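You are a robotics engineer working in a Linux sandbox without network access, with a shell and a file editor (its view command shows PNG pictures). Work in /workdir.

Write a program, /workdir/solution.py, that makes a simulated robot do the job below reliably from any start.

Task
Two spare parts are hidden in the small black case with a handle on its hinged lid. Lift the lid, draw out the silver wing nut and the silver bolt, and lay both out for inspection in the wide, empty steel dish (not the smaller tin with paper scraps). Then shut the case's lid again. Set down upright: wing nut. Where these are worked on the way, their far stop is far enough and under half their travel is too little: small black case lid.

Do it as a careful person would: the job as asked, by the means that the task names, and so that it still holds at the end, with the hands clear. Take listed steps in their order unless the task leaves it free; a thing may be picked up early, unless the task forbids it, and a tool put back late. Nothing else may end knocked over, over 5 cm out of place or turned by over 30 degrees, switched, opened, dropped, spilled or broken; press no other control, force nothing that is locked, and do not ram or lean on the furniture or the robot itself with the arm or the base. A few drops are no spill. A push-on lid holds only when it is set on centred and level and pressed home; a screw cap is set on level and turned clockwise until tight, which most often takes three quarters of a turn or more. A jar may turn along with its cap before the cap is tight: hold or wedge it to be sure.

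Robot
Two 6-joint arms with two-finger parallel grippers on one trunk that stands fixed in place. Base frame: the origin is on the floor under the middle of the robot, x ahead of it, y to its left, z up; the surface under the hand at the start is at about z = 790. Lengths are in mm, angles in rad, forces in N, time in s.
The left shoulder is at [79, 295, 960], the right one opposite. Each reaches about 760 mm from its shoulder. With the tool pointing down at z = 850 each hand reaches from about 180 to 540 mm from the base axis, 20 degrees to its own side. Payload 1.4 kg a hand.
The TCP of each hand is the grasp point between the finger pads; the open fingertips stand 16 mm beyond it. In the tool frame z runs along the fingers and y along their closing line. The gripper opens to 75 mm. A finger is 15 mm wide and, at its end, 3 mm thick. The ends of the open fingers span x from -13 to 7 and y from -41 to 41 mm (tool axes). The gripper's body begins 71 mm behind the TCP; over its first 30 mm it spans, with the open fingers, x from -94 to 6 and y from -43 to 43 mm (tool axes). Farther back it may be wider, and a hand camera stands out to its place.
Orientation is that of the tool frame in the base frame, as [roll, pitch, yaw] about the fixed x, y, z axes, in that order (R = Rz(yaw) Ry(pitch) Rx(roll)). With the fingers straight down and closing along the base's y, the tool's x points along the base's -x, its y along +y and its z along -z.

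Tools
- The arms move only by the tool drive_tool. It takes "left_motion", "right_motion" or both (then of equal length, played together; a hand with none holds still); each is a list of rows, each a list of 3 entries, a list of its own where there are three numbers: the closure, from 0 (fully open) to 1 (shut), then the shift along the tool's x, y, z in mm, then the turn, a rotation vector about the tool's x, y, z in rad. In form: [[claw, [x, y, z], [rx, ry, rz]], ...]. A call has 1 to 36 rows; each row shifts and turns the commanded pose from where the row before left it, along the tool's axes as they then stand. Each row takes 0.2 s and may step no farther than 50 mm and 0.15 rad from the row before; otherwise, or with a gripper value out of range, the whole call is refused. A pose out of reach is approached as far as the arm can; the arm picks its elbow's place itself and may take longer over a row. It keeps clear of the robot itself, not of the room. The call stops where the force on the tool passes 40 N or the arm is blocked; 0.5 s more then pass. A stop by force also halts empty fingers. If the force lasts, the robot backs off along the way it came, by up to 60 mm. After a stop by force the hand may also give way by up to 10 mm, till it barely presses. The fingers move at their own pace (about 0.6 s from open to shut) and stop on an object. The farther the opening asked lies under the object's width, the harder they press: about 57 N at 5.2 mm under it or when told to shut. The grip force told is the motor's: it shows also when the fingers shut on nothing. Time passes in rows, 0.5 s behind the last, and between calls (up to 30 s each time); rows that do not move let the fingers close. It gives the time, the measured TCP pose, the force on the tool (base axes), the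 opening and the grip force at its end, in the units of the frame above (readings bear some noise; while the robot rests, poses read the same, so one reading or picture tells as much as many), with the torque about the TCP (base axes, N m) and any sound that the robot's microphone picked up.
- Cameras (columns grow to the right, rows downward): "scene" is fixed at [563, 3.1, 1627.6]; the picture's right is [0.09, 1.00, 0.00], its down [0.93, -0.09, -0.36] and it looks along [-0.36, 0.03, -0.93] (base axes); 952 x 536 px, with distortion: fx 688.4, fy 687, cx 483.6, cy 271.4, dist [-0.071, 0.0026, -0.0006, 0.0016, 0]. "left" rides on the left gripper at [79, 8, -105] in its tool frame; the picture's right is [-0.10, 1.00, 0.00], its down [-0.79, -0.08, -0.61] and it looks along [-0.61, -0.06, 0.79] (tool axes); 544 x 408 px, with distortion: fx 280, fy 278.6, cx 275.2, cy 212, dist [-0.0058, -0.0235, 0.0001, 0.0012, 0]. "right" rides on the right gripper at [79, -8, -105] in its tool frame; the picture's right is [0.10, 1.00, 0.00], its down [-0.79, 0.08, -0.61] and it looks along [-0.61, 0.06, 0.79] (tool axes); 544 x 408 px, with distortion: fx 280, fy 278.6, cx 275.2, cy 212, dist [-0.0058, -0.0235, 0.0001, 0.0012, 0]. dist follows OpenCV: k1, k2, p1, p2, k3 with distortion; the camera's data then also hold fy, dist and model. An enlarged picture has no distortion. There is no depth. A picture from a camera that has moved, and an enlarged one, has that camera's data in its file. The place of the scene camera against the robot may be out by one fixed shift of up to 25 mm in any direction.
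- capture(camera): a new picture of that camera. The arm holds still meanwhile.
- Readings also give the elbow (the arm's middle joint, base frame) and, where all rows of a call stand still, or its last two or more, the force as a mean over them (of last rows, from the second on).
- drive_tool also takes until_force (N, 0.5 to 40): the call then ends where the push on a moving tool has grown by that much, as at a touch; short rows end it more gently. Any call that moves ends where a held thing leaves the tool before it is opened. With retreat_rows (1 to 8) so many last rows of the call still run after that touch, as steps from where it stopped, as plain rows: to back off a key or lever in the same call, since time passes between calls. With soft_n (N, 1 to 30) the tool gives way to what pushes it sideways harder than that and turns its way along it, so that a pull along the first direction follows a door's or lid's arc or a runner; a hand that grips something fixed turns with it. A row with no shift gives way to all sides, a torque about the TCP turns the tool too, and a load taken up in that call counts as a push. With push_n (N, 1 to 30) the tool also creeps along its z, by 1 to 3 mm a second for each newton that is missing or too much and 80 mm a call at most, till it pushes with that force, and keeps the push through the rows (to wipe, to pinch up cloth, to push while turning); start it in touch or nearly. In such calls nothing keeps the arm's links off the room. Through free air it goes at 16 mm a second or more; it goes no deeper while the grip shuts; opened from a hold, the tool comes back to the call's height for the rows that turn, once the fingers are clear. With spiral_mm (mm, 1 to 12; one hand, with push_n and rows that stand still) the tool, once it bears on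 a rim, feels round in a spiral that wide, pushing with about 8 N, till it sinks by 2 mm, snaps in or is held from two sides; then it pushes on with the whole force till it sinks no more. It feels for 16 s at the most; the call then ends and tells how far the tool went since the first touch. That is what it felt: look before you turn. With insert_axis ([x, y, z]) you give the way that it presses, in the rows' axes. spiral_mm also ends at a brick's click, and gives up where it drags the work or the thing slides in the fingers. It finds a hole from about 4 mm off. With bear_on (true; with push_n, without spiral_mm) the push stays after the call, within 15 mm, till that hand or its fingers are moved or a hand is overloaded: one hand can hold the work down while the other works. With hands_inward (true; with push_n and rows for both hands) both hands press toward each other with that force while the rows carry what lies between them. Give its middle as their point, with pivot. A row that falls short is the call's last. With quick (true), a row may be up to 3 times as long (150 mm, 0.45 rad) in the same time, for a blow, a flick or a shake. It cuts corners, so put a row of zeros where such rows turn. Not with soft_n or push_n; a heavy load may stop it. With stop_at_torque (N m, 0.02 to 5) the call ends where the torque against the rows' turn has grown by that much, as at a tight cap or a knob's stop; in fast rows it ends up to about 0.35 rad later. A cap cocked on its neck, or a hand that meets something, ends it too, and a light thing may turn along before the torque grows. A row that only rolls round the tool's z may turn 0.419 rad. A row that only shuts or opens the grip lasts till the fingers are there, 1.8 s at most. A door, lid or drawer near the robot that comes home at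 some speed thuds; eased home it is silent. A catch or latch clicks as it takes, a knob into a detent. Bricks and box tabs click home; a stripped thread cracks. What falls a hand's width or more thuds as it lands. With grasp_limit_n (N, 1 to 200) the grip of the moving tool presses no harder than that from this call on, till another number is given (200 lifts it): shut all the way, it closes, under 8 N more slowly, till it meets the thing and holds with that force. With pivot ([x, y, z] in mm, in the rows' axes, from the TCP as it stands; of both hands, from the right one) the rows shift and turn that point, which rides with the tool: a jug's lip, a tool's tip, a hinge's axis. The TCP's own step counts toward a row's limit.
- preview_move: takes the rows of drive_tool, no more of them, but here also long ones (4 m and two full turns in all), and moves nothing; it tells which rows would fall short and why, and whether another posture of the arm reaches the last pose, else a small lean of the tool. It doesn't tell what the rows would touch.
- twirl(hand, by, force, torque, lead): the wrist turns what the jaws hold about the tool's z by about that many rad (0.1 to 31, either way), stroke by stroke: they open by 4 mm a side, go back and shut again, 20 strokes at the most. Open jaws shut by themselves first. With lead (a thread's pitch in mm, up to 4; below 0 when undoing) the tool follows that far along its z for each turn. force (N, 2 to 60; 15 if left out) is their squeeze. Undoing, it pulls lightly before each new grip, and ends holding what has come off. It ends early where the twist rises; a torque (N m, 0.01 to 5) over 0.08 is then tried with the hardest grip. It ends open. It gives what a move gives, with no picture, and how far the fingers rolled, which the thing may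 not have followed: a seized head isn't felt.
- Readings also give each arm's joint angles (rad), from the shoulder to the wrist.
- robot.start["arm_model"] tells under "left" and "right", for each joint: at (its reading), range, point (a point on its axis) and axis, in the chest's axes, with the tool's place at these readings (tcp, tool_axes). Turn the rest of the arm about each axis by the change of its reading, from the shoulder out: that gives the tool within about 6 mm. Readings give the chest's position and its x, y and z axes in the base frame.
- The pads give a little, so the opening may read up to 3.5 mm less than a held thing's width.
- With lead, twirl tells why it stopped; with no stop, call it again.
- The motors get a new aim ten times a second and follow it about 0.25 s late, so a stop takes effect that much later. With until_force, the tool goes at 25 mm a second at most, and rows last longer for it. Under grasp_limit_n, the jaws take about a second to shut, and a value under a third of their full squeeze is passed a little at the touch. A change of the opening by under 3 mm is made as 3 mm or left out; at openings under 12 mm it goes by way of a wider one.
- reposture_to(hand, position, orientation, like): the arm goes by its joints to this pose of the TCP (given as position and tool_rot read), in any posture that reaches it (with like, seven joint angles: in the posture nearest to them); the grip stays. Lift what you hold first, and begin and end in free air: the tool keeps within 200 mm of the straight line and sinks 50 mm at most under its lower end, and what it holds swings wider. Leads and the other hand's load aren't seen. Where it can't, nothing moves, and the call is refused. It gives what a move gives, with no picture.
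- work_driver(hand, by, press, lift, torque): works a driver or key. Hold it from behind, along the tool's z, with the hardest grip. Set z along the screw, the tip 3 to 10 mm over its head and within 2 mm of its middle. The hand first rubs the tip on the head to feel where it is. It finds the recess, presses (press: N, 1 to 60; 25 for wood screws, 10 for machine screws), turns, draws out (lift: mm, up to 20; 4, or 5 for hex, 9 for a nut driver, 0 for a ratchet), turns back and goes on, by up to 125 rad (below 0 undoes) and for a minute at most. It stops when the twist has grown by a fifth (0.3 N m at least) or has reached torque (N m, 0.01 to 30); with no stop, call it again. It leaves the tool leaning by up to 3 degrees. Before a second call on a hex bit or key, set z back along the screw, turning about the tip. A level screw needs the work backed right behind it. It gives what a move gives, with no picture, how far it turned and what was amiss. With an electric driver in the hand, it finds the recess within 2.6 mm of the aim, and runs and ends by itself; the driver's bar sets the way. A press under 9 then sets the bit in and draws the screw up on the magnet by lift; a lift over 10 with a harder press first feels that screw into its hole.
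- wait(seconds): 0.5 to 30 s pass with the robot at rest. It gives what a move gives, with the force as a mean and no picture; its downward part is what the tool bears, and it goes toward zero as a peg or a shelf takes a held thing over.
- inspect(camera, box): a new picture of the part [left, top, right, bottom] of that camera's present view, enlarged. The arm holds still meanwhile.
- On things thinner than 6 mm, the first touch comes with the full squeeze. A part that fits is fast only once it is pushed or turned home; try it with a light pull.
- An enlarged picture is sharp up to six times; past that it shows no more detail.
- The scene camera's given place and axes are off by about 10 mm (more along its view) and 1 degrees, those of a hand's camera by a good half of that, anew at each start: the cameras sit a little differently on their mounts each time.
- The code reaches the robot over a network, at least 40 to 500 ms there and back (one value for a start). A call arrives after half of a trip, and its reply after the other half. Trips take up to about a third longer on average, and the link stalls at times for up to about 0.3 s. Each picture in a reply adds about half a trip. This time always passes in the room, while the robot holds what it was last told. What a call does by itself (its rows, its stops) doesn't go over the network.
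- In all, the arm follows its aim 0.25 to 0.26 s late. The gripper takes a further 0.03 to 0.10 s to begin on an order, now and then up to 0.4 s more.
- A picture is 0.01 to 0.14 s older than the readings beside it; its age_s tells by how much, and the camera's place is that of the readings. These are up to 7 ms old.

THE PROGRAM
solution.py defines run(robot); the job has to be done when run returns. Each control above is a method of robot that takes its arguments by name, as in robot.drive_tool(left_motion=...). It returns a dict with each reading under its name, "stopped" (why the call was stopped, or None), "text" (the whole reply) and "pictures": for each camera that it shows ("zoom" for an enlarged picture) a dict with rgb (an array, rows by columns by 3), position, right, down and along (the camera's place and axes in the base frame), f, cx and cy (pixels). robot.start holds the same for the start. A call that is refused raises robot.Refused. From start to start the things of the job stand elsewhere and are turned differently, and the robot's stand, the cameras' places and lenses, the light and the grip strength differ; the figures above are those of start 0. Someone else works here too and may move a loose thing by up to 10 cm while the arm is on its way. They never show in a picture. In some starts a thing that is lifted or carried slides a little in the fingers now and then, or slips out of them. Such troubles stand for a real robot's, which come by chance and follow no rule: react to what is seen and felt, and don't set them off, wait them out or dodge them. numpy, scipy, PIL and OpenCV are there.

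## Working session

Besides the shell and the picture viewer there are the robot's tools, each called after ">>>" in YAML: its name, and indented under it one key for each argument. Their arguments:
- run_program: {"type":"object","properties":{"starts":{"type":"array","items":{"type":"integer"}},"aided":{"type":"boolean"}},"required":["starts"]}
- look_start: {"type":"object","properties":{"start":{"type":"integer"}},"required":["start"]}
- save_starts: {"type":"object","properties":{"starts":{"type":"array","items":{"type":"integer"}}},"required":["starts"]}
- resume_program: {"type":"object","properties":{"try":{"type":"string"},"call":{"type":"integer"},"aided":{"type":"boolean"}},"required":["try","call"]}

Start 0 reads:
clock: 0.0
left_position: [324.3, 228.2, 996.4]
left_tool_rot: [3.136, 0.007, -3.14]
left_force: [0.2, 0.1, -0.1]
left_moment: [0.01, -0.01, -0.02]
left_opening: 75.0
left_gripper_force: 0.1
left_joint angles: [0.232, 0.164, 0.0, 1.581, 1.391, 1.578, 0.234]
left_elbow: [121.9, 285.1, 1219.9]
right_position: [262.0, -71.4, 996.6]
right_tool_rot: [3.134, -0.003, -3.138]
right_force: [0.5, -0.3, 0.4]
right_moment: [0.01, 0.02, -0.01]
right_opening: 75.0
right_gripper_force: 0.1
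right_joint angles: [0.745, 0.244, 0.0, 1.484, 1.41, 1.564, 0.742]
right_elbow: [122.0, -242.9, 1216.0]
chest position: [0.1, -0.1, 959.8]
chest axes: [[1.0, -0.0002, 0.0], [0.0002, 1.0, 0.0], [0.0, 0.0, 1.0]]
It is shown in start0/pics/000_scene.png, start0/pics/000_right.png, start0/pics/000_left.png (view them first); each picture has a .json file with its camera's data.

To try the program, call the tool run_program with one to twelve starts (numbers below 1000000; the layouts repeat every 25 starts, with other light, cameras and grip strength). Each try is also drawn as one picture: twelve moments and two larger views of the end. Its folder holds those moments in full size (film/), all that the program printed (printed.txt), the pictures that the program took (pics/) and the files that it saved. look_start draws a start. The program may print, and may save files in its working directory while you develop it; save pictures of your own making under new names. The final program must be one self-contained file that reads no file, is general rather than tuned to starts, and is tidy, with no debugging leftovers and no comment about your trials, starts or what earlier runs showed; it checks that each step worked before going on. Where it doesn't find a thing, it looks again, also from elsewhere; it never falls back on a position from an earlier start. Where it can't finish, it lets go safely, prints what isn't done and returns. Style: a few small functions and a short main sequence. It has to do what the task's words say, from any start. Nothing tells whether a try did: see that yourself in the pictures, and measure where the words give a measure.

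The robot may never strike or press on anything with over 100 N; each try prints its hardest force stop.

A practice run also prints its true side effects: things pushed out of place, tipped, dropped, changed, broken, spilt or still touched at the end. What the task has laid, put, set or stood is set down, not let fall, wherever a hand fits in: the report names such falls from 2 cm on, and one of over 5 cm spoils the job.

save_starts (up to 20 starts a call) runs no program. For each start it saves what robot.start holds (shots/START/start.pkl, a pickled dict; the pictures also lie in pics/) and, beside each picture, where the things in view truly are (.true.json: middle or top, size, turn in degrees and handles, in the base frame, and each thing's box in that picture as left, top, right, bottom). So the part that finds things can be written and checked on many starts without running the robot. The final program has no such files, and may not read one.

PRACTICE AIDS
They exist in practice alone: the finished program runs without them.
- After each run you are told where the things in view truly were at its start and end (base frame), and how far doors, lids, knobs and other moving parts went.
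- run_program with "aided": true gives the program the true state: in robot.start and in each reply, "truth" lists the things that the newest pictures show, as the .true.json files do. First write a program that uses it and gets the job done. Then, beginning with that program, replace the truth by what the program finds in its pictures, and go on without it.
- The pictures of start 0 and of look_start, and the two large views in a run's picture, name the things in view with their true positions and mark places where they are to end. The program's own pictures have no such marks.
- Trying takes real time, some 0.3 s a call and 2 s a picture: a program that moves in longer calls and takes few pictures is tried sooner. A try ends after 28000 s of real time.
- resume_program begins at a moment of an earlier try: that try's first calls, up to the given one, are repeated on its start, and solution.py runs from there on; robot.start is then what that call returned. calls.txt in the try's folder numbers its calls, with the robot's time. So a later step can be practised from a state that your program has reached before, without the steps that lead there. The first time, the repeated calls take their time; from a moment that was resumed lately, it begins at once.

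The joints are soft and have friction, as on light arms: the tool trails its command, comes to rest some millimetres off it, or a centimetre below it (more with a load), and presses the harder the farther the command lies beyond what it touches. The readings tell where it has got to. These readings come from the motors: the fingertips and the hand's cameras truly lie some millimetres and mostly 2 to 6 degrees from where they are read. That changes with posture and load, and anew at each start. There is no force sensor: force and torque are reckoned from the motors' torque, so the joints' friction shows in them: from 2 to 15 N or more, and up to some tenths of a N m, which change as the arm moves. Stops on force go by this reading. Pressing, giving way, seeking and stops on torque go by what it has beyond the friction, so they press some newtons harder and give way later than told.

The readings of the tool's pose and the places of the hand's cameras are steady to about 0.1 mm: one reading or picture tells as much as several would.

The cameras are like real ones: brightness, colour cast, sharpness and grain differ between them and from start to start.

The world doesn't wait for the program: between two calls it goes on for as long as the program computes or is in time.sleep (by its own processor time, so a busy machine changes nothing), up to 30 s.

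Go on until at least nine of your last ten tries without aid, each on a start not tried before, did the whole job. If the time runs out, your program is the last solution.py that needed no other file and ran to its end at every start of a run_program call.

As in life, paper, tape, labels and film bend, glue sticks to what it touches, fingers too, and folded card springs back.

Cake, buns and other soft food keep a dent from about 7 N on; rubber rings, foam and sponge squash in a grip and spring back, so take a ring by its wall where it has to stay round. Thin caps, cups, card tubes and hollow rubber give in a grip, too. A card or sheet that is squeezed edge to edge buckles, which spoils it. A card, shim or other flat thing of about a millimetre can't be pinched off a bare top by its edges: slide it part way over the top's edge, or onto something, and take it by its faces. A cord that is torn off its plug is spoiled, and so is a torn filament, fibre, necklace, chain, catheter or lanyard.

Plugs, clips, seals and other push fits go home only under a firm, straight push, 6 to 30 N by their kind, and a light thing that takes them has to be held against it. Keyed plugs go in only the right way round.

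```bash
cd /workdir; ls -laR . | head -50; cat start0/pics/*.json; nproc; free -g; python3 -c "import cv2, scipy, numpy; print(cv2.__version__, scipy.__version__, numpy.__version__)"; pip list 2>/dev/null
```

```text
.:
total 16
drwxr-xr-x  4 agent agent 4096 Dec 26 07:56 .
drwxr-xr-x 22 root  root  4096 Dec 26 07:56 ..
drwxr-xr-x  2 agent agent 4096 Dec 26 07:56 pics
drwxr-xr-x  3 agent agent 4096 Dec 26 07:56 start0

./pics:
total 8
drwxr-xr-x 2 agent agent 4096 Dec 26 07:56 .
drwxr-xr-x 4 agent agent 4096 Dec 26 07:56 ..

./start0:
total 12
drwxr-xr-x 3 agent agent 4096 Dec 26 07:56 .
drwxr-xr-x 4 agent agent 4096 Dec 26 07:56 ..
drwxr-xr-x 2 agent agent 4096 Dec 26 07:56 pics

./start0/pics:
total 1248
drwxr-xr-x 2 agent agent   4096 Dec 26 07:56 .
drwxr-xr-x 3 agent agent   4096 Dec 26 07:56 ..
-rw-r--r-- 1 agent agent    275 Jan  1  1970 000_left.json
-rw-r--r-- 1 agent agent 288422 Jan  1  1970 000_left.png
-rw-r--r-- 1 agent agent    274 Jan  1  1970 000_right.json
-rw-r--r-- 1 agent agent 321311 Jan  1  1970 000_right.png
-rw-r--r-- 1 agent agent    271 Jan  1  1970 000_scene.json
-rw-r--r-- 1 agent agent 640164 Jan  1  1970 000_scene.png
{"position": [243.2, 235.3, 1100.7], "right": [0.0949, 0.9955, 0.0075], "down": [0.7831, -0.0793, 0.6168], "along": [0.6147, -0.0527, -0.787], "f": 280.0, "cx": 275.2, "cy": 212.0, "fy": 278.6, "dist": [-0.0058, -0.0235, 0.0001, 0.0012, 0], "model": "radial", "age_s": 0.028}{"position": [183.4, -79.2, 1101.1], "right": [-0.1018, 0.9948, 0.0085], "down": [0.7893, 0.0756, 0.6094], "along": [0.6055, 0.0687, -0.7928], "f": 280.0, "cx": 275.2, "cy": 212.0, "fy": 278.6, "dist": [-0.0058, -0.0235, 0.0001, 0.0012, 0], "model": "radial", "age_s": 0.03}{"position": [563.0, 3.1, 1627.6], "right": [0.0936, 0.9956, 0.0], "down": [0.9273, -0.0872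, -0.3641], "along": [-0.3625, 0.0341, -0.9313], "f": 688.4, "cx": 483.6, "cy": 271.4, "fy": 687.0, "dist": [-0.071, 0.0026, -0.0006, 0.0016, 0], "model": "radial", "age_s": 0.088}2
               total        used        free      shared  buff/cache   available
Mem:               3           0           3           0           0           3
Swap:              0           0           0
4.12.0 1.16.1 2.3.5
```

View /workdir/start0/pics/000_scene.png

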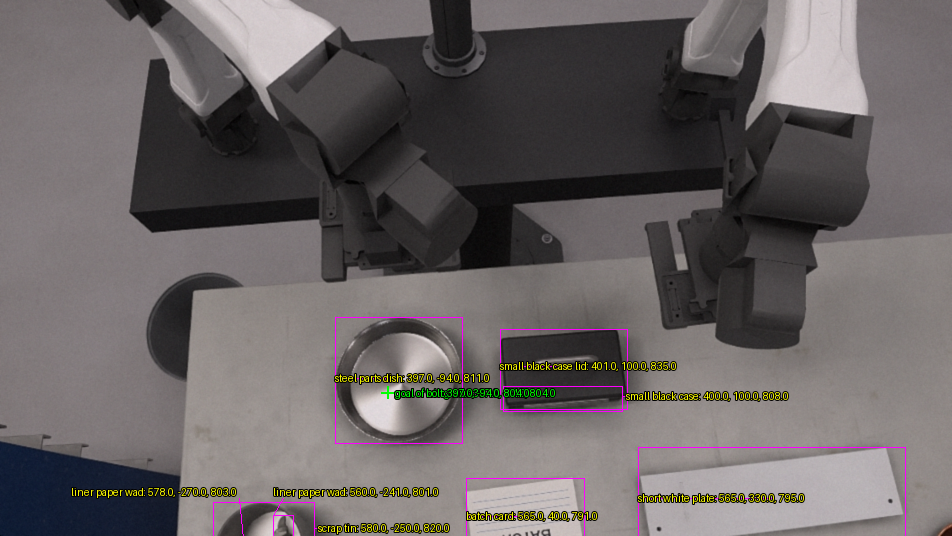

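View /workdir/start0/pics/000_right.png

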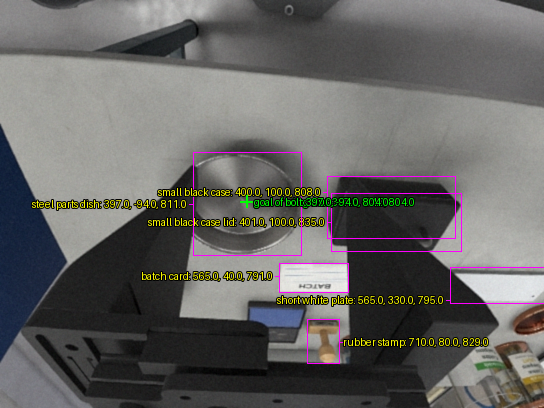

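View /workdir/start0/pics/000_left.png

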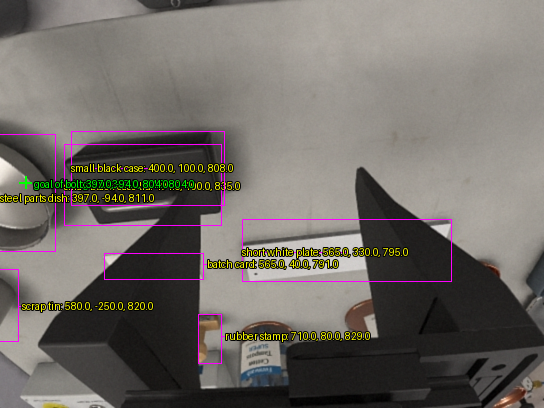

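>>> save_starts:
  starts: [0,1,2,3,4,5,6,7,8,9,10,11,12,13,14]

```text
shots/0: start.pkl, pics/000_scene.true.json, pics/000_right.true.json, pics/000_left.true.json
shots/1: start.pkl, pics/000_scene.true.json, pics/000_right.true.json, pics/000_left.true.json
shots/2: start.pkl, pics/000_scene.true.json, pics/000_right.true.json, pics/000_left.true.json
shots/3: start.pkl, pics/000_scene.true.json, pics/000_right.true.json, pics/000_left.true.json
shots/4: start.pkl, pics/000_scene.true.json, pics/000_right.true.json, pics/000_left.true.json
shots/5: start.pkl, pics/000_scene.true.json, pics/000_right.true.json, pics/000_left.true.json
shots/6: start.pkl, pics/000_scene.true.json, pics/000_right.true.json, pics/000_left.true.json
shots/7: start.pkl, pics/000_scene.true.json, pics/000_right.true.json, pics/000_left.true.json
shots/8: start.pkl, pics/000_scene.true.json, pics/000_right.true.json, pics/000_left.true.json
shots/9: start.pkl, pics/000_scene.true.json, pics/000_right.true.json, pics/000_left.true.json
shots/10: start.pkl, pics/000_scene.true.json, pics/000_right.true.json, pics/000_left.true.json
shots/11: start.pkl, pics/000_scene.true.json, pics/000_right.true.json, pics/000_left.true.json
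shots/12: start.pkl, pics/000_scene.true.json, pics/000_right.true.json, pics/000_left.true.json
shots/13: start.pkl, pics/000_scene.true.json, pics/000_right.true.json, pics/000_left.true.json
shots/14: start.pkl, pics/000_scene.true.json, pics/000_right.true.json, pics/000_left.true.json
```

```bash
cd /workdir; ls -R shots/0; cat shots/0/pics/000_scene.true.json; echo; python3 -c "
import pickle
s=pickle.load(open('shots/0/start.pkl','rb'))
for k,v in s.items():
    if k=='pictures':
        for c,p in v.items(): print(c,{a:(b.shape if hasattr(b,'shape') else b) for a,b in p.items()})
    else: print(k,v)
"
cat shots/0/pics/000_right.true.json
```

```text
shots/0:
pics
start.pkl

shots/0/pics:
000_left.json
000_left.png
000_left.true.json
000_right.json
000_right.png
000_right.true.json
000_scene.json
000_scene.png
000_scene.true.json
{"time_s": 0.0, "things": [{"name": "small black case lid", "centre": [401.0, 100.0, 835.0], "handles": [[400.0, 100.0, 868.0]], "moves": "turns", "axis": [0.0, 1.0, 0.0], "pivot": [441.0, 100.0, 826.0], "now": -0.0, "shut_open": [0.0, 100.0], "box": [500, 329, 627, 409]}, {"name": "screw dish", "top": [397.0, -94.0, 804.0], "size": [94.0, 94.0], "yaw": -150.0}, {"name": "steel parts dish", "centre": [397.0, -94.0, 811.0], "size": [150.0, 146.0, 42.0], "yaw": -150.0, "tilt": 0, "foot_top_z": [790.0, 832.0], "box": [335, 317, 462, 443]}, {"name": "small black case", "centre": [400.0, 100.0, 808.0], "size": [140.0, 80.0, 36.0], "yaw": -90.0, "tilt": 0, "foot_top_z": [790.0, 826.0], "box": [503, 386, 622, 411]}, {"name": "short white plate", "centre": [565.0, 330.0, 795.0], "size": [78.0, 300.0, 10.0], "yaw": 1.0, "tilt": 0, "foot_top_z": [790.0, 800.0], "box": [638, 447, 905, 545]}, {"name": "batch card", "centre": [565.0, 40.0, 791.0],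 "size": [127.0, 76.0, 2.0], "yaw": -87.0, "tilt": 0, "foot_top_z": [790.0, 792.0], "box": [466, 478, 584, 555]}, {"name": "liner paper wad", "centre": [560.0, -241.0, 801.0], "corners": [[569.0, -246.0, 801.0], [565.0, -231.0, 797.0], [544.0, -238.0, 796.0], [549.0, -244.0, 798.0]], "top_z": 811.0, "box": [273, 515, 293, 540]}, {"name": "scrap tin", "centre": [580.0, -250.0, 820.0], "size": [100.0, 98.0, 60.0], "yaw": -90.0, "tilt": 0, "foot_top_z": [790.0, 850.0], "box": [213, 502, 314, 554]}, {"name": "liner paper wad", "centre": [578.0, -270.0, 803.0], "corners": [[591.0, -268.0, 796.0], [579.0, -259.0, 809.0], [568.0, -273.0, 805.0], [573.0, -284.0, 801.0]], "top_z": 814.0, "box": [243, 539, 263, 553]}, {"name": "rubber stamp", "centre": [710.0, 80.0, 829.0], "size": [62.0, 32.0, 78.0], "yaw": -90.0, "tilt": 0, "foot_top_z": [790.0, 868.0], "handles": [[710.0, 80.0, 851.0]]}]}
stopped None
text clock: 0.0
left_position: [324.3, 228.2, 996.4]
left_tool_rot: [3.136, 0.007, -3.14]
left_force: [0.2, 0.1, -0.1]
left_moment: [0.01, -0.01, -0.02]
left_opening: 75.0
left_gripper_force: 0.1
left_joint angles: [0.232, 0.164, 0.0, 1.581, 1.391, 1.578, 0.234]
left_elbow: [121.9, 285.1, 1219.9]
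right_position: [262.0, -71.4, 996.6]
right_tool_rot: [3.134, -0.003, -3.138]
right_force: [0.5, -0.3, 0.4]
right_moment: [0.01, 0.02, -0.01]
right_opening: 75.0
right_gripper_force: 0.1
right_joint angles: [0.745, 0.244, 0.0, 1.484, 1.41, 1.564, 0.742]
right_elbow: [122.0, -242.9, 1216.0]
chest position: [0.1, -0.1, 959.8]
chest axes: [[1.0, -0.0002, 0.0], [0.0002, 1.0, 0.0], [0.0, 0.0, 1.0]]
clock 0.0
left_position [324.3, 228.2, 996.4]
left_tool_rot [3.136, 0.007, -3.14]
left_force [0.2, 0.1, -0.1]
left_moment [0.01, -0.01, -0.02]
left_opening 75.0
left_gripper_force 0.1
left_joint angles [0.232, 0.164, 0.0, 1.581, 1.391, 1.578, 0.234]
left_elbow [121.9, 285.1, 1219.9]
right_position [262.0, -71.4, 996.6]
right_tool_rot [3.134, -0.003, -3.138]
right_force [0.5, -0.3, 0.4]
right_moment [0.01, 0.02, -0.01]
right_opening 75.0
right_gripper_force 0.1
right_joint angles [0.745, 0.244, 0.0, 1.484, 1.41, 1.564, 0.742]
right_elbow [122.0, -242.9, 1216.0]
chest position [0.1, -0.1, 959.8]
chest axes [[1.0, -0.0002, 0.0], [0.0002, 1.0, 0.0], [0.0, 0.0, 1.0]]
scene {'position': (3,), 'right': (3,), 'down': (3,), 'along': (3,), 'f': 688.4, 'cx': 483.6, 'cy': 271.4, 'fy': 687.0, 'dist': (5,), 'model': 'radial', 'age_s': 0.088, 'rgb': (536, 952, 3)}
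right {'position': (3,), 'right': (3,), 'down': (3,), 'along': (3,), 'f': 280.0, 'cx': 275.2, 'cy': 212.0, 'fy': 278.6, 'dist': (5,), 'model': 'radial', 'age_s': 0.03, 'rgb': (408, 544, 3)}
left {'position': (3,), 'right': (3,), 'down': (3,), 'along': (3,), 'f': 280.0, 'cx': 275.2, 'cy': 212.0, 'fy': 278.6, 'dist': (5,), 'model': 'radial', 'age_s': 0.028, 'rgb': (408, 544, 3)}
arm_model {'left': {'at': [0.23248, 0.16458, 0.0, 1.58092, 1.39015, 1.5783, 0.23405], 'range': [[-2.58309, 3.01942], [-1.53589, 2.05949], [0.0, 0.0], [0.03491, 3.05433], [-1.53589, 1.53589], [0.03491, 3.10669], [-2.05949, 2.05949]], 'point': [[60.0, 300.0, -40.9], [79.5, 295.4, 0.0], [79.5, 295.4, 0.0], [121.5, 285.4, 260.4], [366.5, 227.4, 276.9], [405.3, 218.2, 203.2], [367.2, 227.5, 167.6]], 'axis': [[0.0, 0.0, -1.0], [0.2304, 0.9731, 0.0], [0.0, 0.0, 0.0], [0.2304, 0.9731, 0.0], [0.2304, 0.9731, 0.0], [0.9731, -0.2304, 0.0059], [-0.0075, -0.006, 1.0]], 'slides': [False, False, False, False, False, False, False], 'tcp': [324.1, 228.3, 36.3], 'tool_axes': [[-1.0, -0.0016, -0.0075], [-0.0016, 1.0, 0.006], [0.0075, 0.006, -1.0]]}, 'right': {'at': [0.74543, 0.24504, 0.0, 1.48353, 1.41075, 1.56294, 0.74211], 'range': [[-2.58309, 3.01942], [-1.53589, 2.05949], [0.0, 0.0], [0.03491, 3.05433], [-1.53589, 1.53589], [0.03491, 3.10669], [-2.05949, 2.05949]], 'point': [[60.0, -300.0, -40.9], [74.7, -286.4, 0.0], [74.7, -286.4, 0.0], [121.7, -243.0, 256.1], [306.5, -72.4, 276.8], [335.6, -45.6, 202.9], [306.5, -72.1, 167.5]], 'axis': [[0.0, 0.0, 1.0], [-0.6783, 0.7348, 0.0], [0.0, 0.0, 0.0], [-0.6783, 0.7348, 0.0], [-0.6783, 0.7348, 0.0], [-0.7348, -0.6783, -0.0021], [-0.0038, 0.0071, -1.0]], 'slides': [False, False, False, False, False, False, False], 'tcp': [262.0, -71.3, 36.7], 'tool_axes': [[-1.0, -0.0033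, 0.0037], [-0.0033, 1.0, 0.0071], [-0.0038, 0.0071, -1.0]]}}
{"time_s": 0.0, "things": [{"name": "small black case lid", "centre": [401.0, 100.0, 835.0], "handles": [[400.0, 100.0, 868.0]], "moves": "turns", "axis": [0.0, 1.0, 0.0], "pivot": [441.0, 100.0, 826.0], "now": -0.0, "shut_open": [0.0, 100.0], "box": [331, 193, 461, 251]}, {"name": "screw dish", "top": [397.0, -94.0, 804.0], "size": [94.0, 94.0], "yaw": -150.0}, {"name": "steel parts dish", "centre": [397.0, -94.0, 811.0], "size": [150.0, 146.0, 42.0], "yaw": -150.0, "tilt": 0, "foot_top_z": [790.0, 832.0], "box": [193, 152, 301, 255]}, {"name": "small black case", "centre": [400.0, 100.0, 808.0], "size": [140.0, 80.0, 36.0], "yaw": -90.0, "tilt": 0, "foot_top_z": [790.0, 826.0], "box": [327, 176, 455, 238]}, {"name": "short white plate", "centre": [565.0, 330.0, 795.0], "size": [78.0, 300.0, 10.0], "yaw": 1.0, "tilt": 0, "foot_top_z": [790.0, 800.0], "box": [450, 267, 559, 303]}, {"name": "batch card", "centre": [565.0, 40.0, 791.0], "size": [127.0, 76.0, 2.0], "yaw": -87.0, "tilt": 0, "foot_top_z": [790.0, 792.0], "box": [279, 263, 348, 292]}, {"name": "liner paper wad", "centre": [560.0, -241.0, 801.0], "corners": [[569.0, -246.0, 801.0], [565.0, -231.0, 797.0], [544.0, -238.0, 796.0], [549.0, -244.0, 798.0]], "top_z": 811.0}, {"name": "scrap tin", "centre": [580.0, -250.0, 820.0], "size": [100.0, 98.0, 60.0], "yaw": -90.0, "tilt": 0, "foot_top_z": [790.0, 850.0]}, {"name": "liner paper wad", "centre": [578.0, -270.0, 803.0], "corners": [[591.0, -268.0, 796.0], [579.0, -259.0, 809.0], [568.0, -273.0, 805.0], [573.0, -284.0, 801.0]], "top_z": 814.0}, {"name": "rubber stamp", "centre": [710.0, 80.0, 829.0], "size": [62.0, 32.0, 78.0], "yaw": -90.0, "tilt": 0, "foot_top_z": [790.0, 868.0], "handles": [[710.0,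 80.0, 851.0]], "box": [307, 319, 339, 363]}]}
```

```bash
cd /workdir; mkdir -p dev; cat > dev/mont.py <<'E'
import sys, cv2, numpy as np
def mont(files, out, cols=3, w=634):
    ims=[]
    for f in files:
        im=cv2.imread(f) if isinstance(f,str) else f
        h=int(im.shape[0]*w/im.shape[1])
        im=cv2.resize(im,(w,h),interpolation=cv2.INTER_AREA if w<im.shape[1] else cv2.INTER_CUBIC)
        if isinstance(f,str): cv2.putText(im,f[-40:],(5,15),0,0.45,(0,255,255),1)
        ims.append(im)
    H=max(i.shape[0] for i in ims)
    ims=[np.pad(i,((0,H-i.shape[0]),(0,0),(0,0))) for i in ims]
    while len(ims)%cols: ims.append(np.zeros_like(ims[0]))
    cv2.imwrite(out,np.vstack([np.hstack(ims[i:i+cols]) for i in range(0,len(ims),cols)]))
if __name__=='__main__':
    mont(sys.argv[4:],sys.argv[1],int(sys.argv[2]),int(sys.argv[3]))
E
python3 dev/mont.py dev/m.png 3 634 $(for i in $(seq 0 14); do echo shots/$i/pics/000_scene.png; done)
```

```text
(no output)
```

View /workdir/dev/m.png

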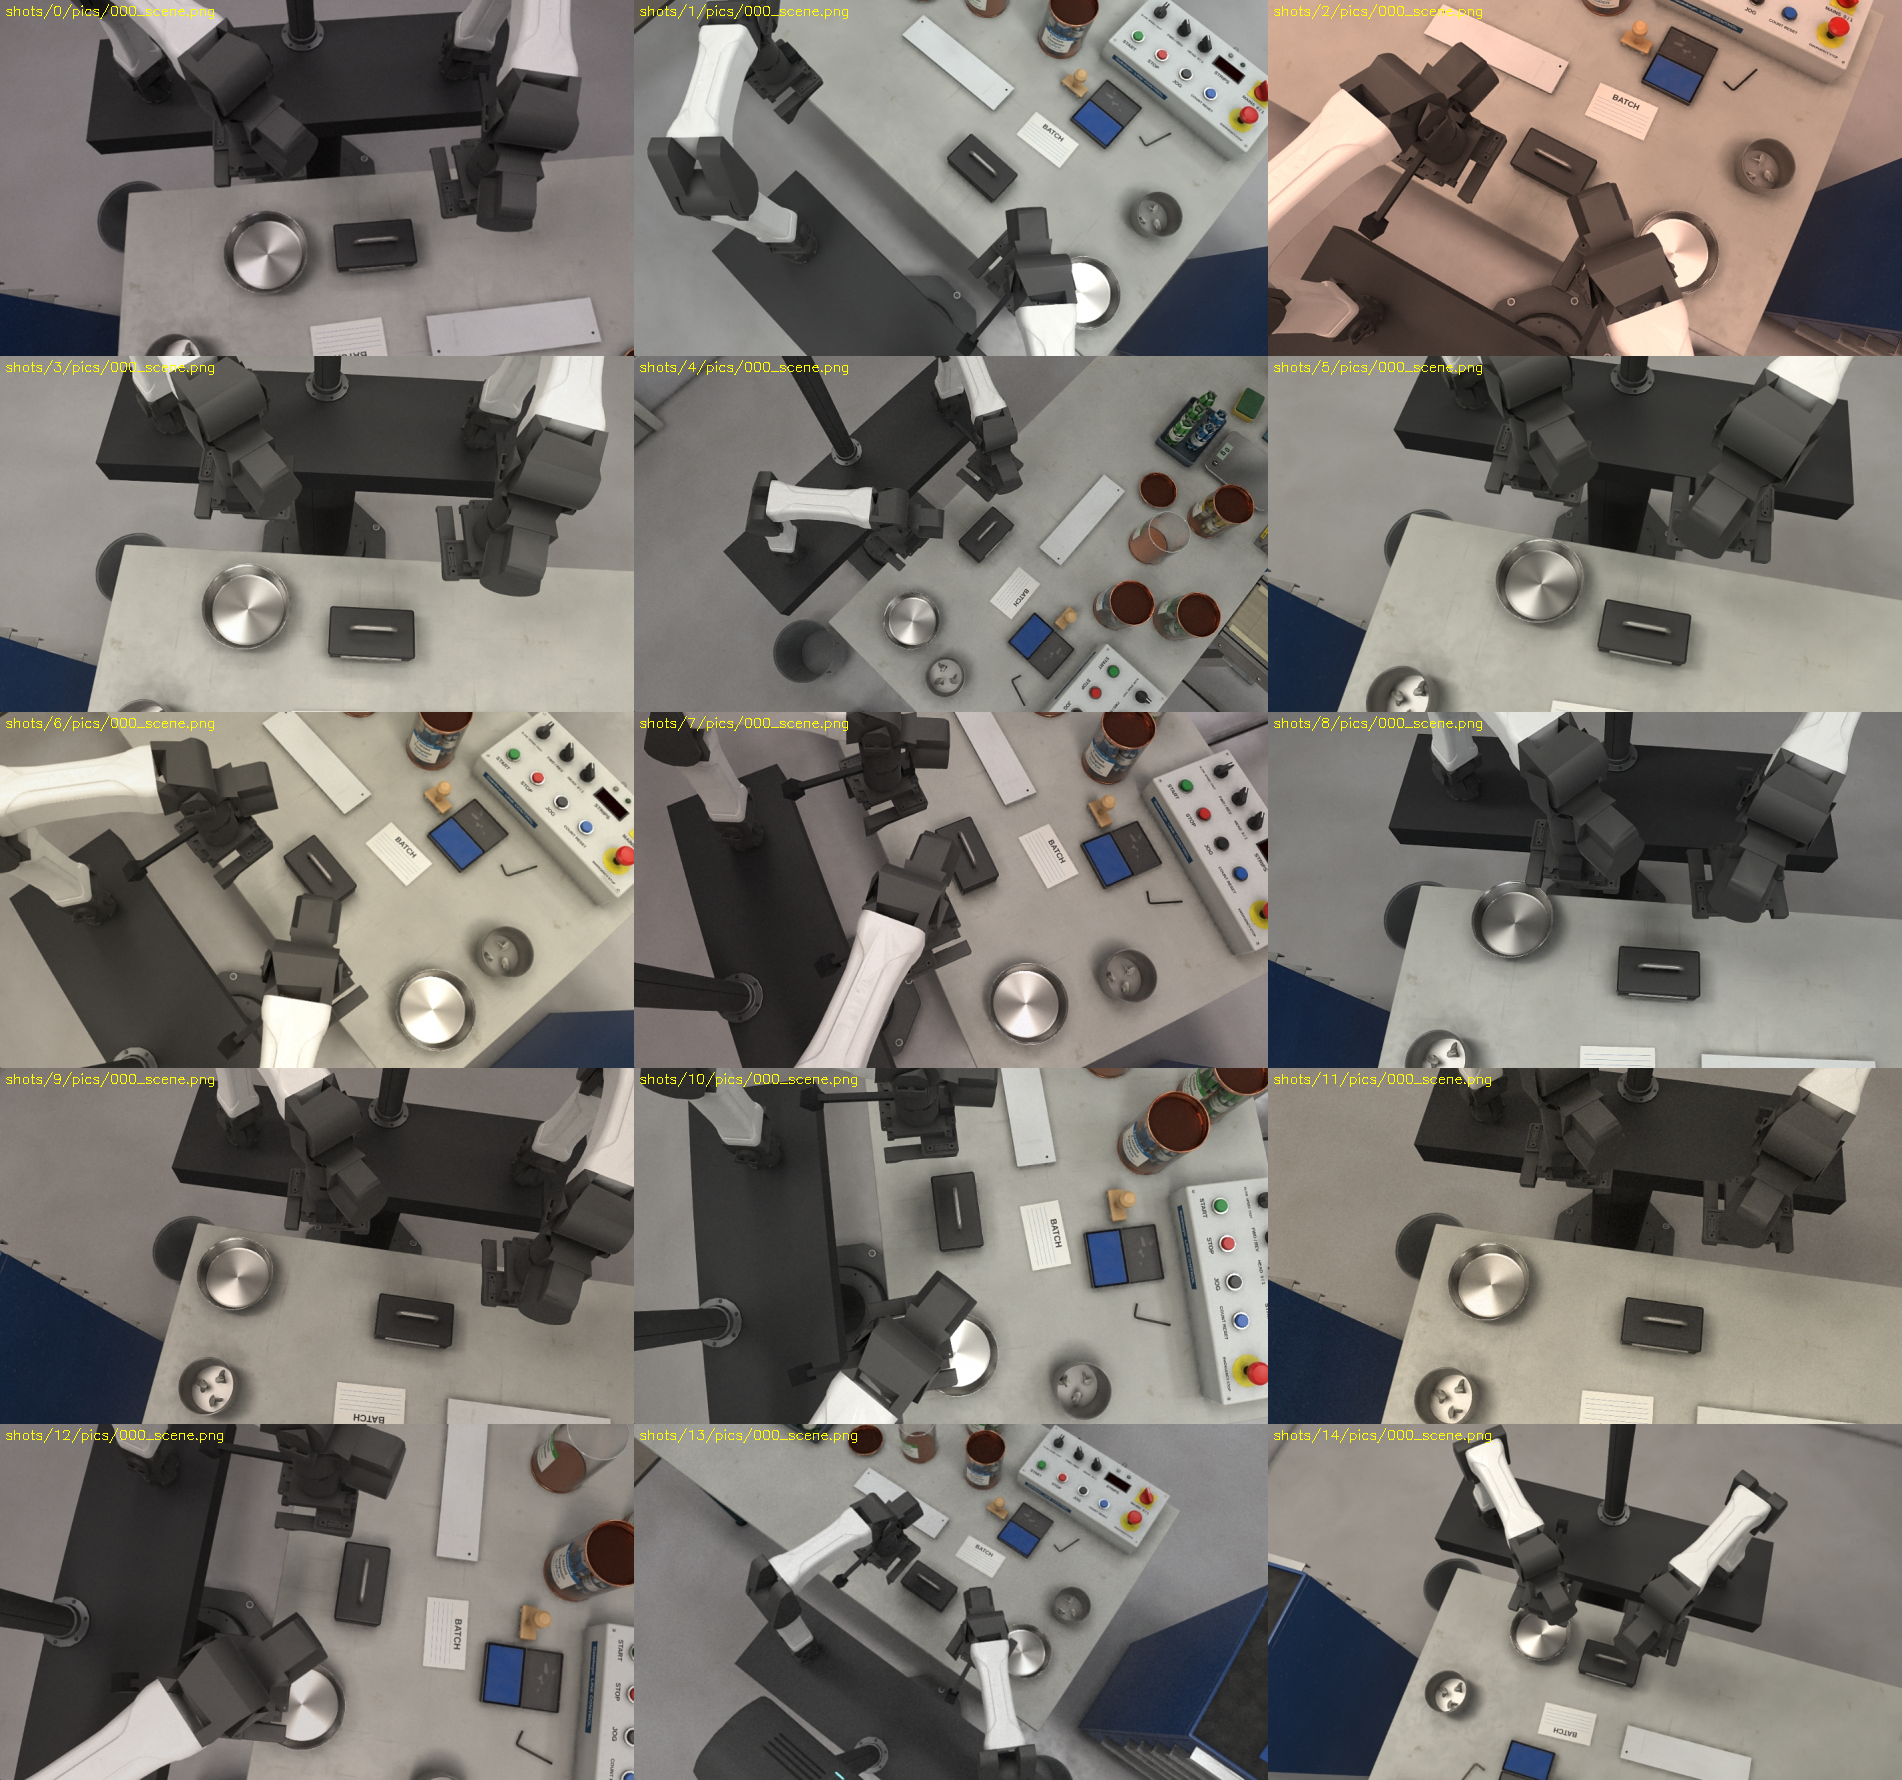

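```bash
cd /workdir; cat > dev/truth.py <<'E'
import json,glob,pickle,sys
import numpy as np
def truth(i):
    d={}
    for c in ['scene','left','right']:
        for t in json.load(open(f'/workdir/shots/{i}/pics/000_{c}.true.json'))['things']:
            d.setdefault(t['name'],t)
    return d
def start(i): return pickle.load(open(f'/workdir/shots/{i}/start.pkl','rb'))
if __name__=='__main__':
  for i in range(15):
    d=truth(i); s=start(i)
    l=d['small black case lid']; c=d['small black case']; di=d['steel parts dish']; sd=d.get('screw dish')
    print(i,'case',c['centre'],c['size'],c['yaw'],'lid',l['centre'],l['handles'],l['axis'],l['pivot'],l['shut_open'])
    print('    dish',di['centre'],di['size'],sd['top'],sd['size'],'L',s['left_position'],'R',s['right_position'],'cam',s['pictures']['scene']['position'],s['pictures']['scene']['f'],s['pictures']['scene']['rgb'].shape, s['pictures']['left']['f'],s['pictures']['left']['rgb'].shape, s['chest position'])
    print('    ',[k for k in d])
E
python3 dev/truth.py
```

```text
0 case [400.0, 100.0, 808.0] [140.0, 80.0, 36.0] -90.0 lid [401.0, 100.0, 835.0] [[400.0, 100.0, 868.0]] [0.0, 1.0, 0.0] [441.0, 100.0, 826.0] [0.0, 100.0]
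    dish [397.0, -94.0, 811.0] [150.0, 146.0, 42.0] [397.0, -94.0, 804.0] [94.0, 94.0] L [324.3, 228.2, 996.4] R [262.0, -71.4, 996.6] cam [ 563.     3.1 1627.6] 688.4 (536, 952, 3) 280.0 (408, 544, 3) [0.1, -0.1, 959.8]
     ['small black case lid', 'screw dish', 'steel parts dish', 'small black case', 'short white plate', 'batch card', 'liner paper wad', 'scrap tin', 'rubber stamp']
1 case [450.0, 150.0, 808.0] [140.0, 80.0, 36.0] -90.0 lid [451.0, 150.0, 835.0] [[450.0, 150.0, 868.0]] [0.0, 1.0, 0.0] [491.0, 150.0, 826.0] [0.0, 100.0]
    dish [397.0, -190.0, 811.0] [150.0, 146.0, 42.0] [397.0, -190.0, 804.0] [94.0, 94.0] L [226.0, 499.2, 994.5] R [264.6, -57.1, 996.4] cam [ 202.8   16.4 1776.6] 688.4 (536, 952, 3) 280.0 (408, 544, 3) [0.0, 0.0, 959.9]
     ['small black case lid', 'screw dish', 'steel parts dish', 'small black case', 'liner paper wad', 'batch card', 'scrap tin']
2 case [450.0, 150.0, 808.0] [140.0, 80.0, 36.0] -90.0 lid [451.0, 150.0, 835.0] [[450.0, 150.0, 868.0]] [0.0, 1.0, 0.0] [491.0, 150.0, 826.0] [0.0, 100.0]
    dish [410.0, -122.0, 811.0] [150.0, 146.0, 42.0] [410.0, -122.0, 804.0] [94.0, 94.0] L [311.0, 242.1, 996.1] R [270.8, -29.0, 996.4] cam [ 277.4    3.9 1655.9] 688.4 (536, 952, 3) 280.0 (408, 544, 3) [0.0, 0.1, 960.0]
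     ['small black case lid', 'screw dish', 'steel parts dish', 'small black case', 'short white plate', 'batch card', 'liner paper wad', 'scrap tin']
3 case [450.0, 100.0, 808.0] [140.0, 80.0, 36.0] -90.0 lid [451.0, 100.0, 835.0] [[450.0, 100.0, 868.0]] [0.0, 1.0, 0.0] [491.0, 100.0, 826.0] [0.0, 100.0]
    dish [415.0, -115.0, 811.0] [150.0, 146.0, 42.0] [415.0, -115.0, 804.0] [94.0, 94.0] L [327.3, 222.0, 996.4] R [258.9, -89.0, 996.5] cam [ 629.7   26.7 1599. ] 688.4 (536, 952, 3) 280.0 (408, 544, 3) [0.1, -0.0, 960.0]
     ['small black case lid', 'screw dish', 'steel parts dish', 'small black case', 'short white plate', 'batch card', 'liner paper wad', 'scrap tin']
4 case [400.0, 100.0, 808.0] [140.0, 80.0, 36.0] -90.0 lid [401.0, 100.0, 835.0] [[400.0, 100.0, 868.0]] [0.0, 1.0, 0.0] [441.0, 100.0, 826.0] [0.0, 100.0]
    dish [417.0, -208.0, 811.0] [150.0, 146.0, 42.0] [417.0, -208.0, 804.0] [94.0, 94.0] L [289.7, 164.2, 996.1] R [259.5, -88.6, 1019.1] cam [ 578.8 -195.5 1995.9] 688.4 (536, 952, 3) 280.0 (408, 544, 3) [0.0, 0.0, 959.9]
     ['small black case lid', 'screw dish', 'small black case', 'steel parts dish', 'batch card', 'short white plate', 'liner paper wad', 'scrap tin']
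5 case [450.0, 100.0, 808.0] [140.0, 80.0, 36.0] -90.0 lid [450.0, 100.0, 835.0] [[450.0, 100.0, 868.0]] [0.0, 1.0, 0.0] [491.0, 100.0, 826.0] [0.0, 100.0]
    dish [395.0, -87.0, 811.0] [150.0, 146.0, 42.0] [395.0, -87.0, 804.0] [94.0, 94.0] L [297.3, 153.6, 996.3] R [260.8, -82.3, 996.5] cam [ 626.3   58.4 1568.5] 688.4 (536, 952, 3) 280.0 (408, 544, 3) [0.1, -0.1, 960.0]
     ['small black case lid', 'screw dish', 'steel parts dish', 'small black case', 'batch card', 'short white plate', 'liner paper wad', 'scrap tin']
6 case [450.0, 100.0, 808.0] [140.0, 80.0, 36.0] -90.0 lid [451.0, 100.0, 835.0] [[450.0, 100.0, 868.0]] [0.0, 1.0, 0.0] [491.0, 100.0, 826.0] [0.0, 100.0]
    dish [455.0, -247.0, 811.0] [150.0, 146.0, 42.0] [455.0, -247.0, 804.0] [94.0, 94.0] L [283.3, 175.4, 996.3] R [259.2, -86.4, 995.8] cam [ 283.7 -128.1 1692.8] 688.4 (536, 952, 3) 280.0 (408, 544, 3) [0.1, -0.2, 960.1]
     ['small black case lid', 'screw dish', 'small black case', 'steel parts dish', 'batch card', 'short white plate', 'liner paper wad', 'scrap tin']
7 case [450.0, 100.0, 808.0] [140.0, 80.0, 36.0] -90.0 lid [451.0, 100.0, 835.0] [[450.0, 100.0, 868.0]] [0.0, 1.0, 0.0] [491.0, 100.0, 826.0] [0.0, 100.0]
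    dish [435.0, -217.0, 811.0] [150.0, 146.0, 42.0] [435.0, -217.0, 804.0] [94.0, 94.0] L [283.4, 175.7, 995.2] R [266.0, -59.9, 995.6] cam [ 282.9 -170.1 1679.7] 688.4 (536, 952, 3) 280.0 (408, 544, 3) [0.0, 0.1, 960.0]
     ['small black case lid', 'screw dish', 'small black case', 'steel parts dish', 'short white plate', 'batch card', 'liner paper wad']
8 case [400.0, 100.0, 808.0] [140.0, 80.0, 36.0] -90.0 lid [401.0, 100.0, 835.0] [[400.0, 100.0, 868.0]] [0.0, 1.0, 0.0] [441.0, 100.0, 826.0] [0.0, 100.0]
    dish [320.0, -167.0, 811.0] [150.0, 146.0, 42.0] [320.0, -167.0, 804.0] [94.0, 94.0] L [285.9, 170.0, 995.9] R [267.1, -49.3, 996.4] cam [ 586.7    7.  1590. ] 688.4 (536, 952, 3) 280.0 (408, 544, 3) [0.0, -0.0, 959.9]
     ['small black case lid', 'screw dish', 'steel parts dish', 'small black case', 'batch card', 'short white plate', 'liner paper wad', 'scrap tin']
9 case [400.0, 100.0, 808.0] [140.0, 80.0, 36.0] -90.0 lid [401.0, 100.0, 835.0] [[400.0, 100.0, 868.0]] [0.0, 1.0, 0.0] [441.0, 100.0, 826.0] [0.0, 100.0]
    dish [361.0, -253.0, 811.0] [150.0, 146.0, 42.0] [361.0, -253.0, 804.0] [94.0, 94.0] L [330.2, 217.5, 996.2] R [258.9, -88.1, 995.4] cam [ 610.1  -12.5 1647.6] 688.4 (536, 952, 3) 280.0 (408, 544, 3) [-0.0, -0.0, 960.0]
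     ['small black case lid', 'screw dish', 'small black case', 'steel parts dish', 'short white plate', 'batch card', 'liner paper wad', 'scrap tin', 'rubber stamp']
10 case [400.0, 150.0, 808.0] [140.0, 80.0, 36.0] -90.0 lid [401.0, 150.0, 835.0] [[400.0, 150.0, 868.0]] [0.0, 1.0, 0.0] [441.0, 150.0, 826.0] [0.0, 100.0]
    dish [366.0, -109.0, 811.0] [150.0, 146.0, 42.0] [366.0, -109.0, 804.0] [94.0, 94.0] L [307.6, 247.4, 996.5] R [267.4, -60.6, 996.2] cam [ 357.5  -19.5 1664. ] 688.4 (536, 952, 3) 280.0 (408, 544, 3) [-0.0, 0.1, 960.0]
     ['small black case lid', 'screw dish', 'steel parts dish', 'small black case', 'short white plate', 'batch card', 'liner paper wad', 'scrap tin']
11 case [450.0, 100.0, 808.0] [140.0, 80.0, 36.0] -90.0 lid [451.0, 100.0, 835.0] [[450.0, 100.0, 868.0]] [0.0, 1.0, 0.0] [491.0, 100.0, 826.0] [0.0, 100.0]
    dish [414.0, -225.0, 811.0] [150.0, 146.0, 42.0] [414.0, -225.0, 804.0] [94.0, 94.0] L [284.8, 175.2, 995.8] R [254.3, -99.2, 1024.2] cam [ 6.1870e+02 -1.4000e+00  1.6254e+03] 688.4 (536, 952, 3) 280.0 (408, 544, 3) [-0.1, 0.0, 960.2]
     ['small black case lid', 'screw dish', 'small black case', 'steel parts dish', 'batch card', 'short white plate']
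12 case [450.0, 150.0, 808.0] [140.0, 80.0, 36.0] -90.0 lid [451.0, 150.0, 835.0] [[450.0, 150.0, 868.0]] [0.0, 1.0, 0.0] [491.0, 150.0, 826.0] [0.0, 100.0]
    dish [377.0, -75.0, 811.0] [150.0, 146.0, 42.0] [377.0, -75.0, 804.0] [94.0, 94.0] L [326.1, 222.5, 996.2] R [271.4, -42.5, 996.4] cam [ 418.5  -35.5 1621.7] 688.4 (536, 952, 3) 280.0 (408, 544, 3) [0.1, -0.0, 960.0]
     ['small black case lid', 'screw dish', 'steel parts dish', 'small black case', 'batch card', 'short white plate', 'liner paper wad', 'scrap tin']
13 case [400.0, 150.0, 808.0] [140.0, 80.0, 36.0] -90.0 lid [401.0, 150.0, 835.0] [[400.0, 150.0, 868.0]] [0.0, 1.0, 0.0] [441.0, 150.0, 826.0] [0.0, 100.0]
    dish [400.0, -163.0, 811.0] [150.0, 146.0, 42.0] [400.0, -163.0, 804.0] [94.0, 94.0] L [320.1, 233.2, 996.1] R [263.9, -71.9, 996.3] cam [ 169.3 -115.7 2033.5] 688.4 (536, 952, 3) 280.0 (408, 544, 3) [0.0, -0.2, 960.1]
     ['small black case lid', 'screw dish', 'small black case', 'steel parts dish', 'short white plate', 'batch card', 'liner paper wad', 'scrap tin', 'rubber stamp']
14 case [350.0, 100.0, 808.0] [140.0, 80.0, 36.0] -90.0 lid [351.0, 100.0, 835.0] [[350.0, 100.0, 868.0]] [0.0, 1.0, 0.0] [391.0, 100.0, 826.0] [0.0, 100.0]
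    dish [321.0, -88.0, 811.0] [150.0, 146.0, 42.0] [321.0, -88.0, 804.0] [94.0, 94.0] L [287.0, 170.2, 995.6] R [266.2, -55.4, 996.7] cam [ 641.5  105.6 1911.6] 688.4 (536, 952, 3) 280.0 (408, 544, 3) [0.2, -0.1, 959.8]
     ['small black case lid', 'screw dish', 'steel parts dish', 'small black case', 'batch card', 'short white plate', 'liner paper wad', 'scrap tin', 'rubber stamp', 'ink pad']
```

```bash
cd /workdir; python3 dev/mont.py dev/m.png 4 480 $(for i in 0 1 2 3 4 5 6 7; do echo shots/$i/pics/000_left.png shots/$i/pics/000_right.png; done)
```

```text
(no output)
```

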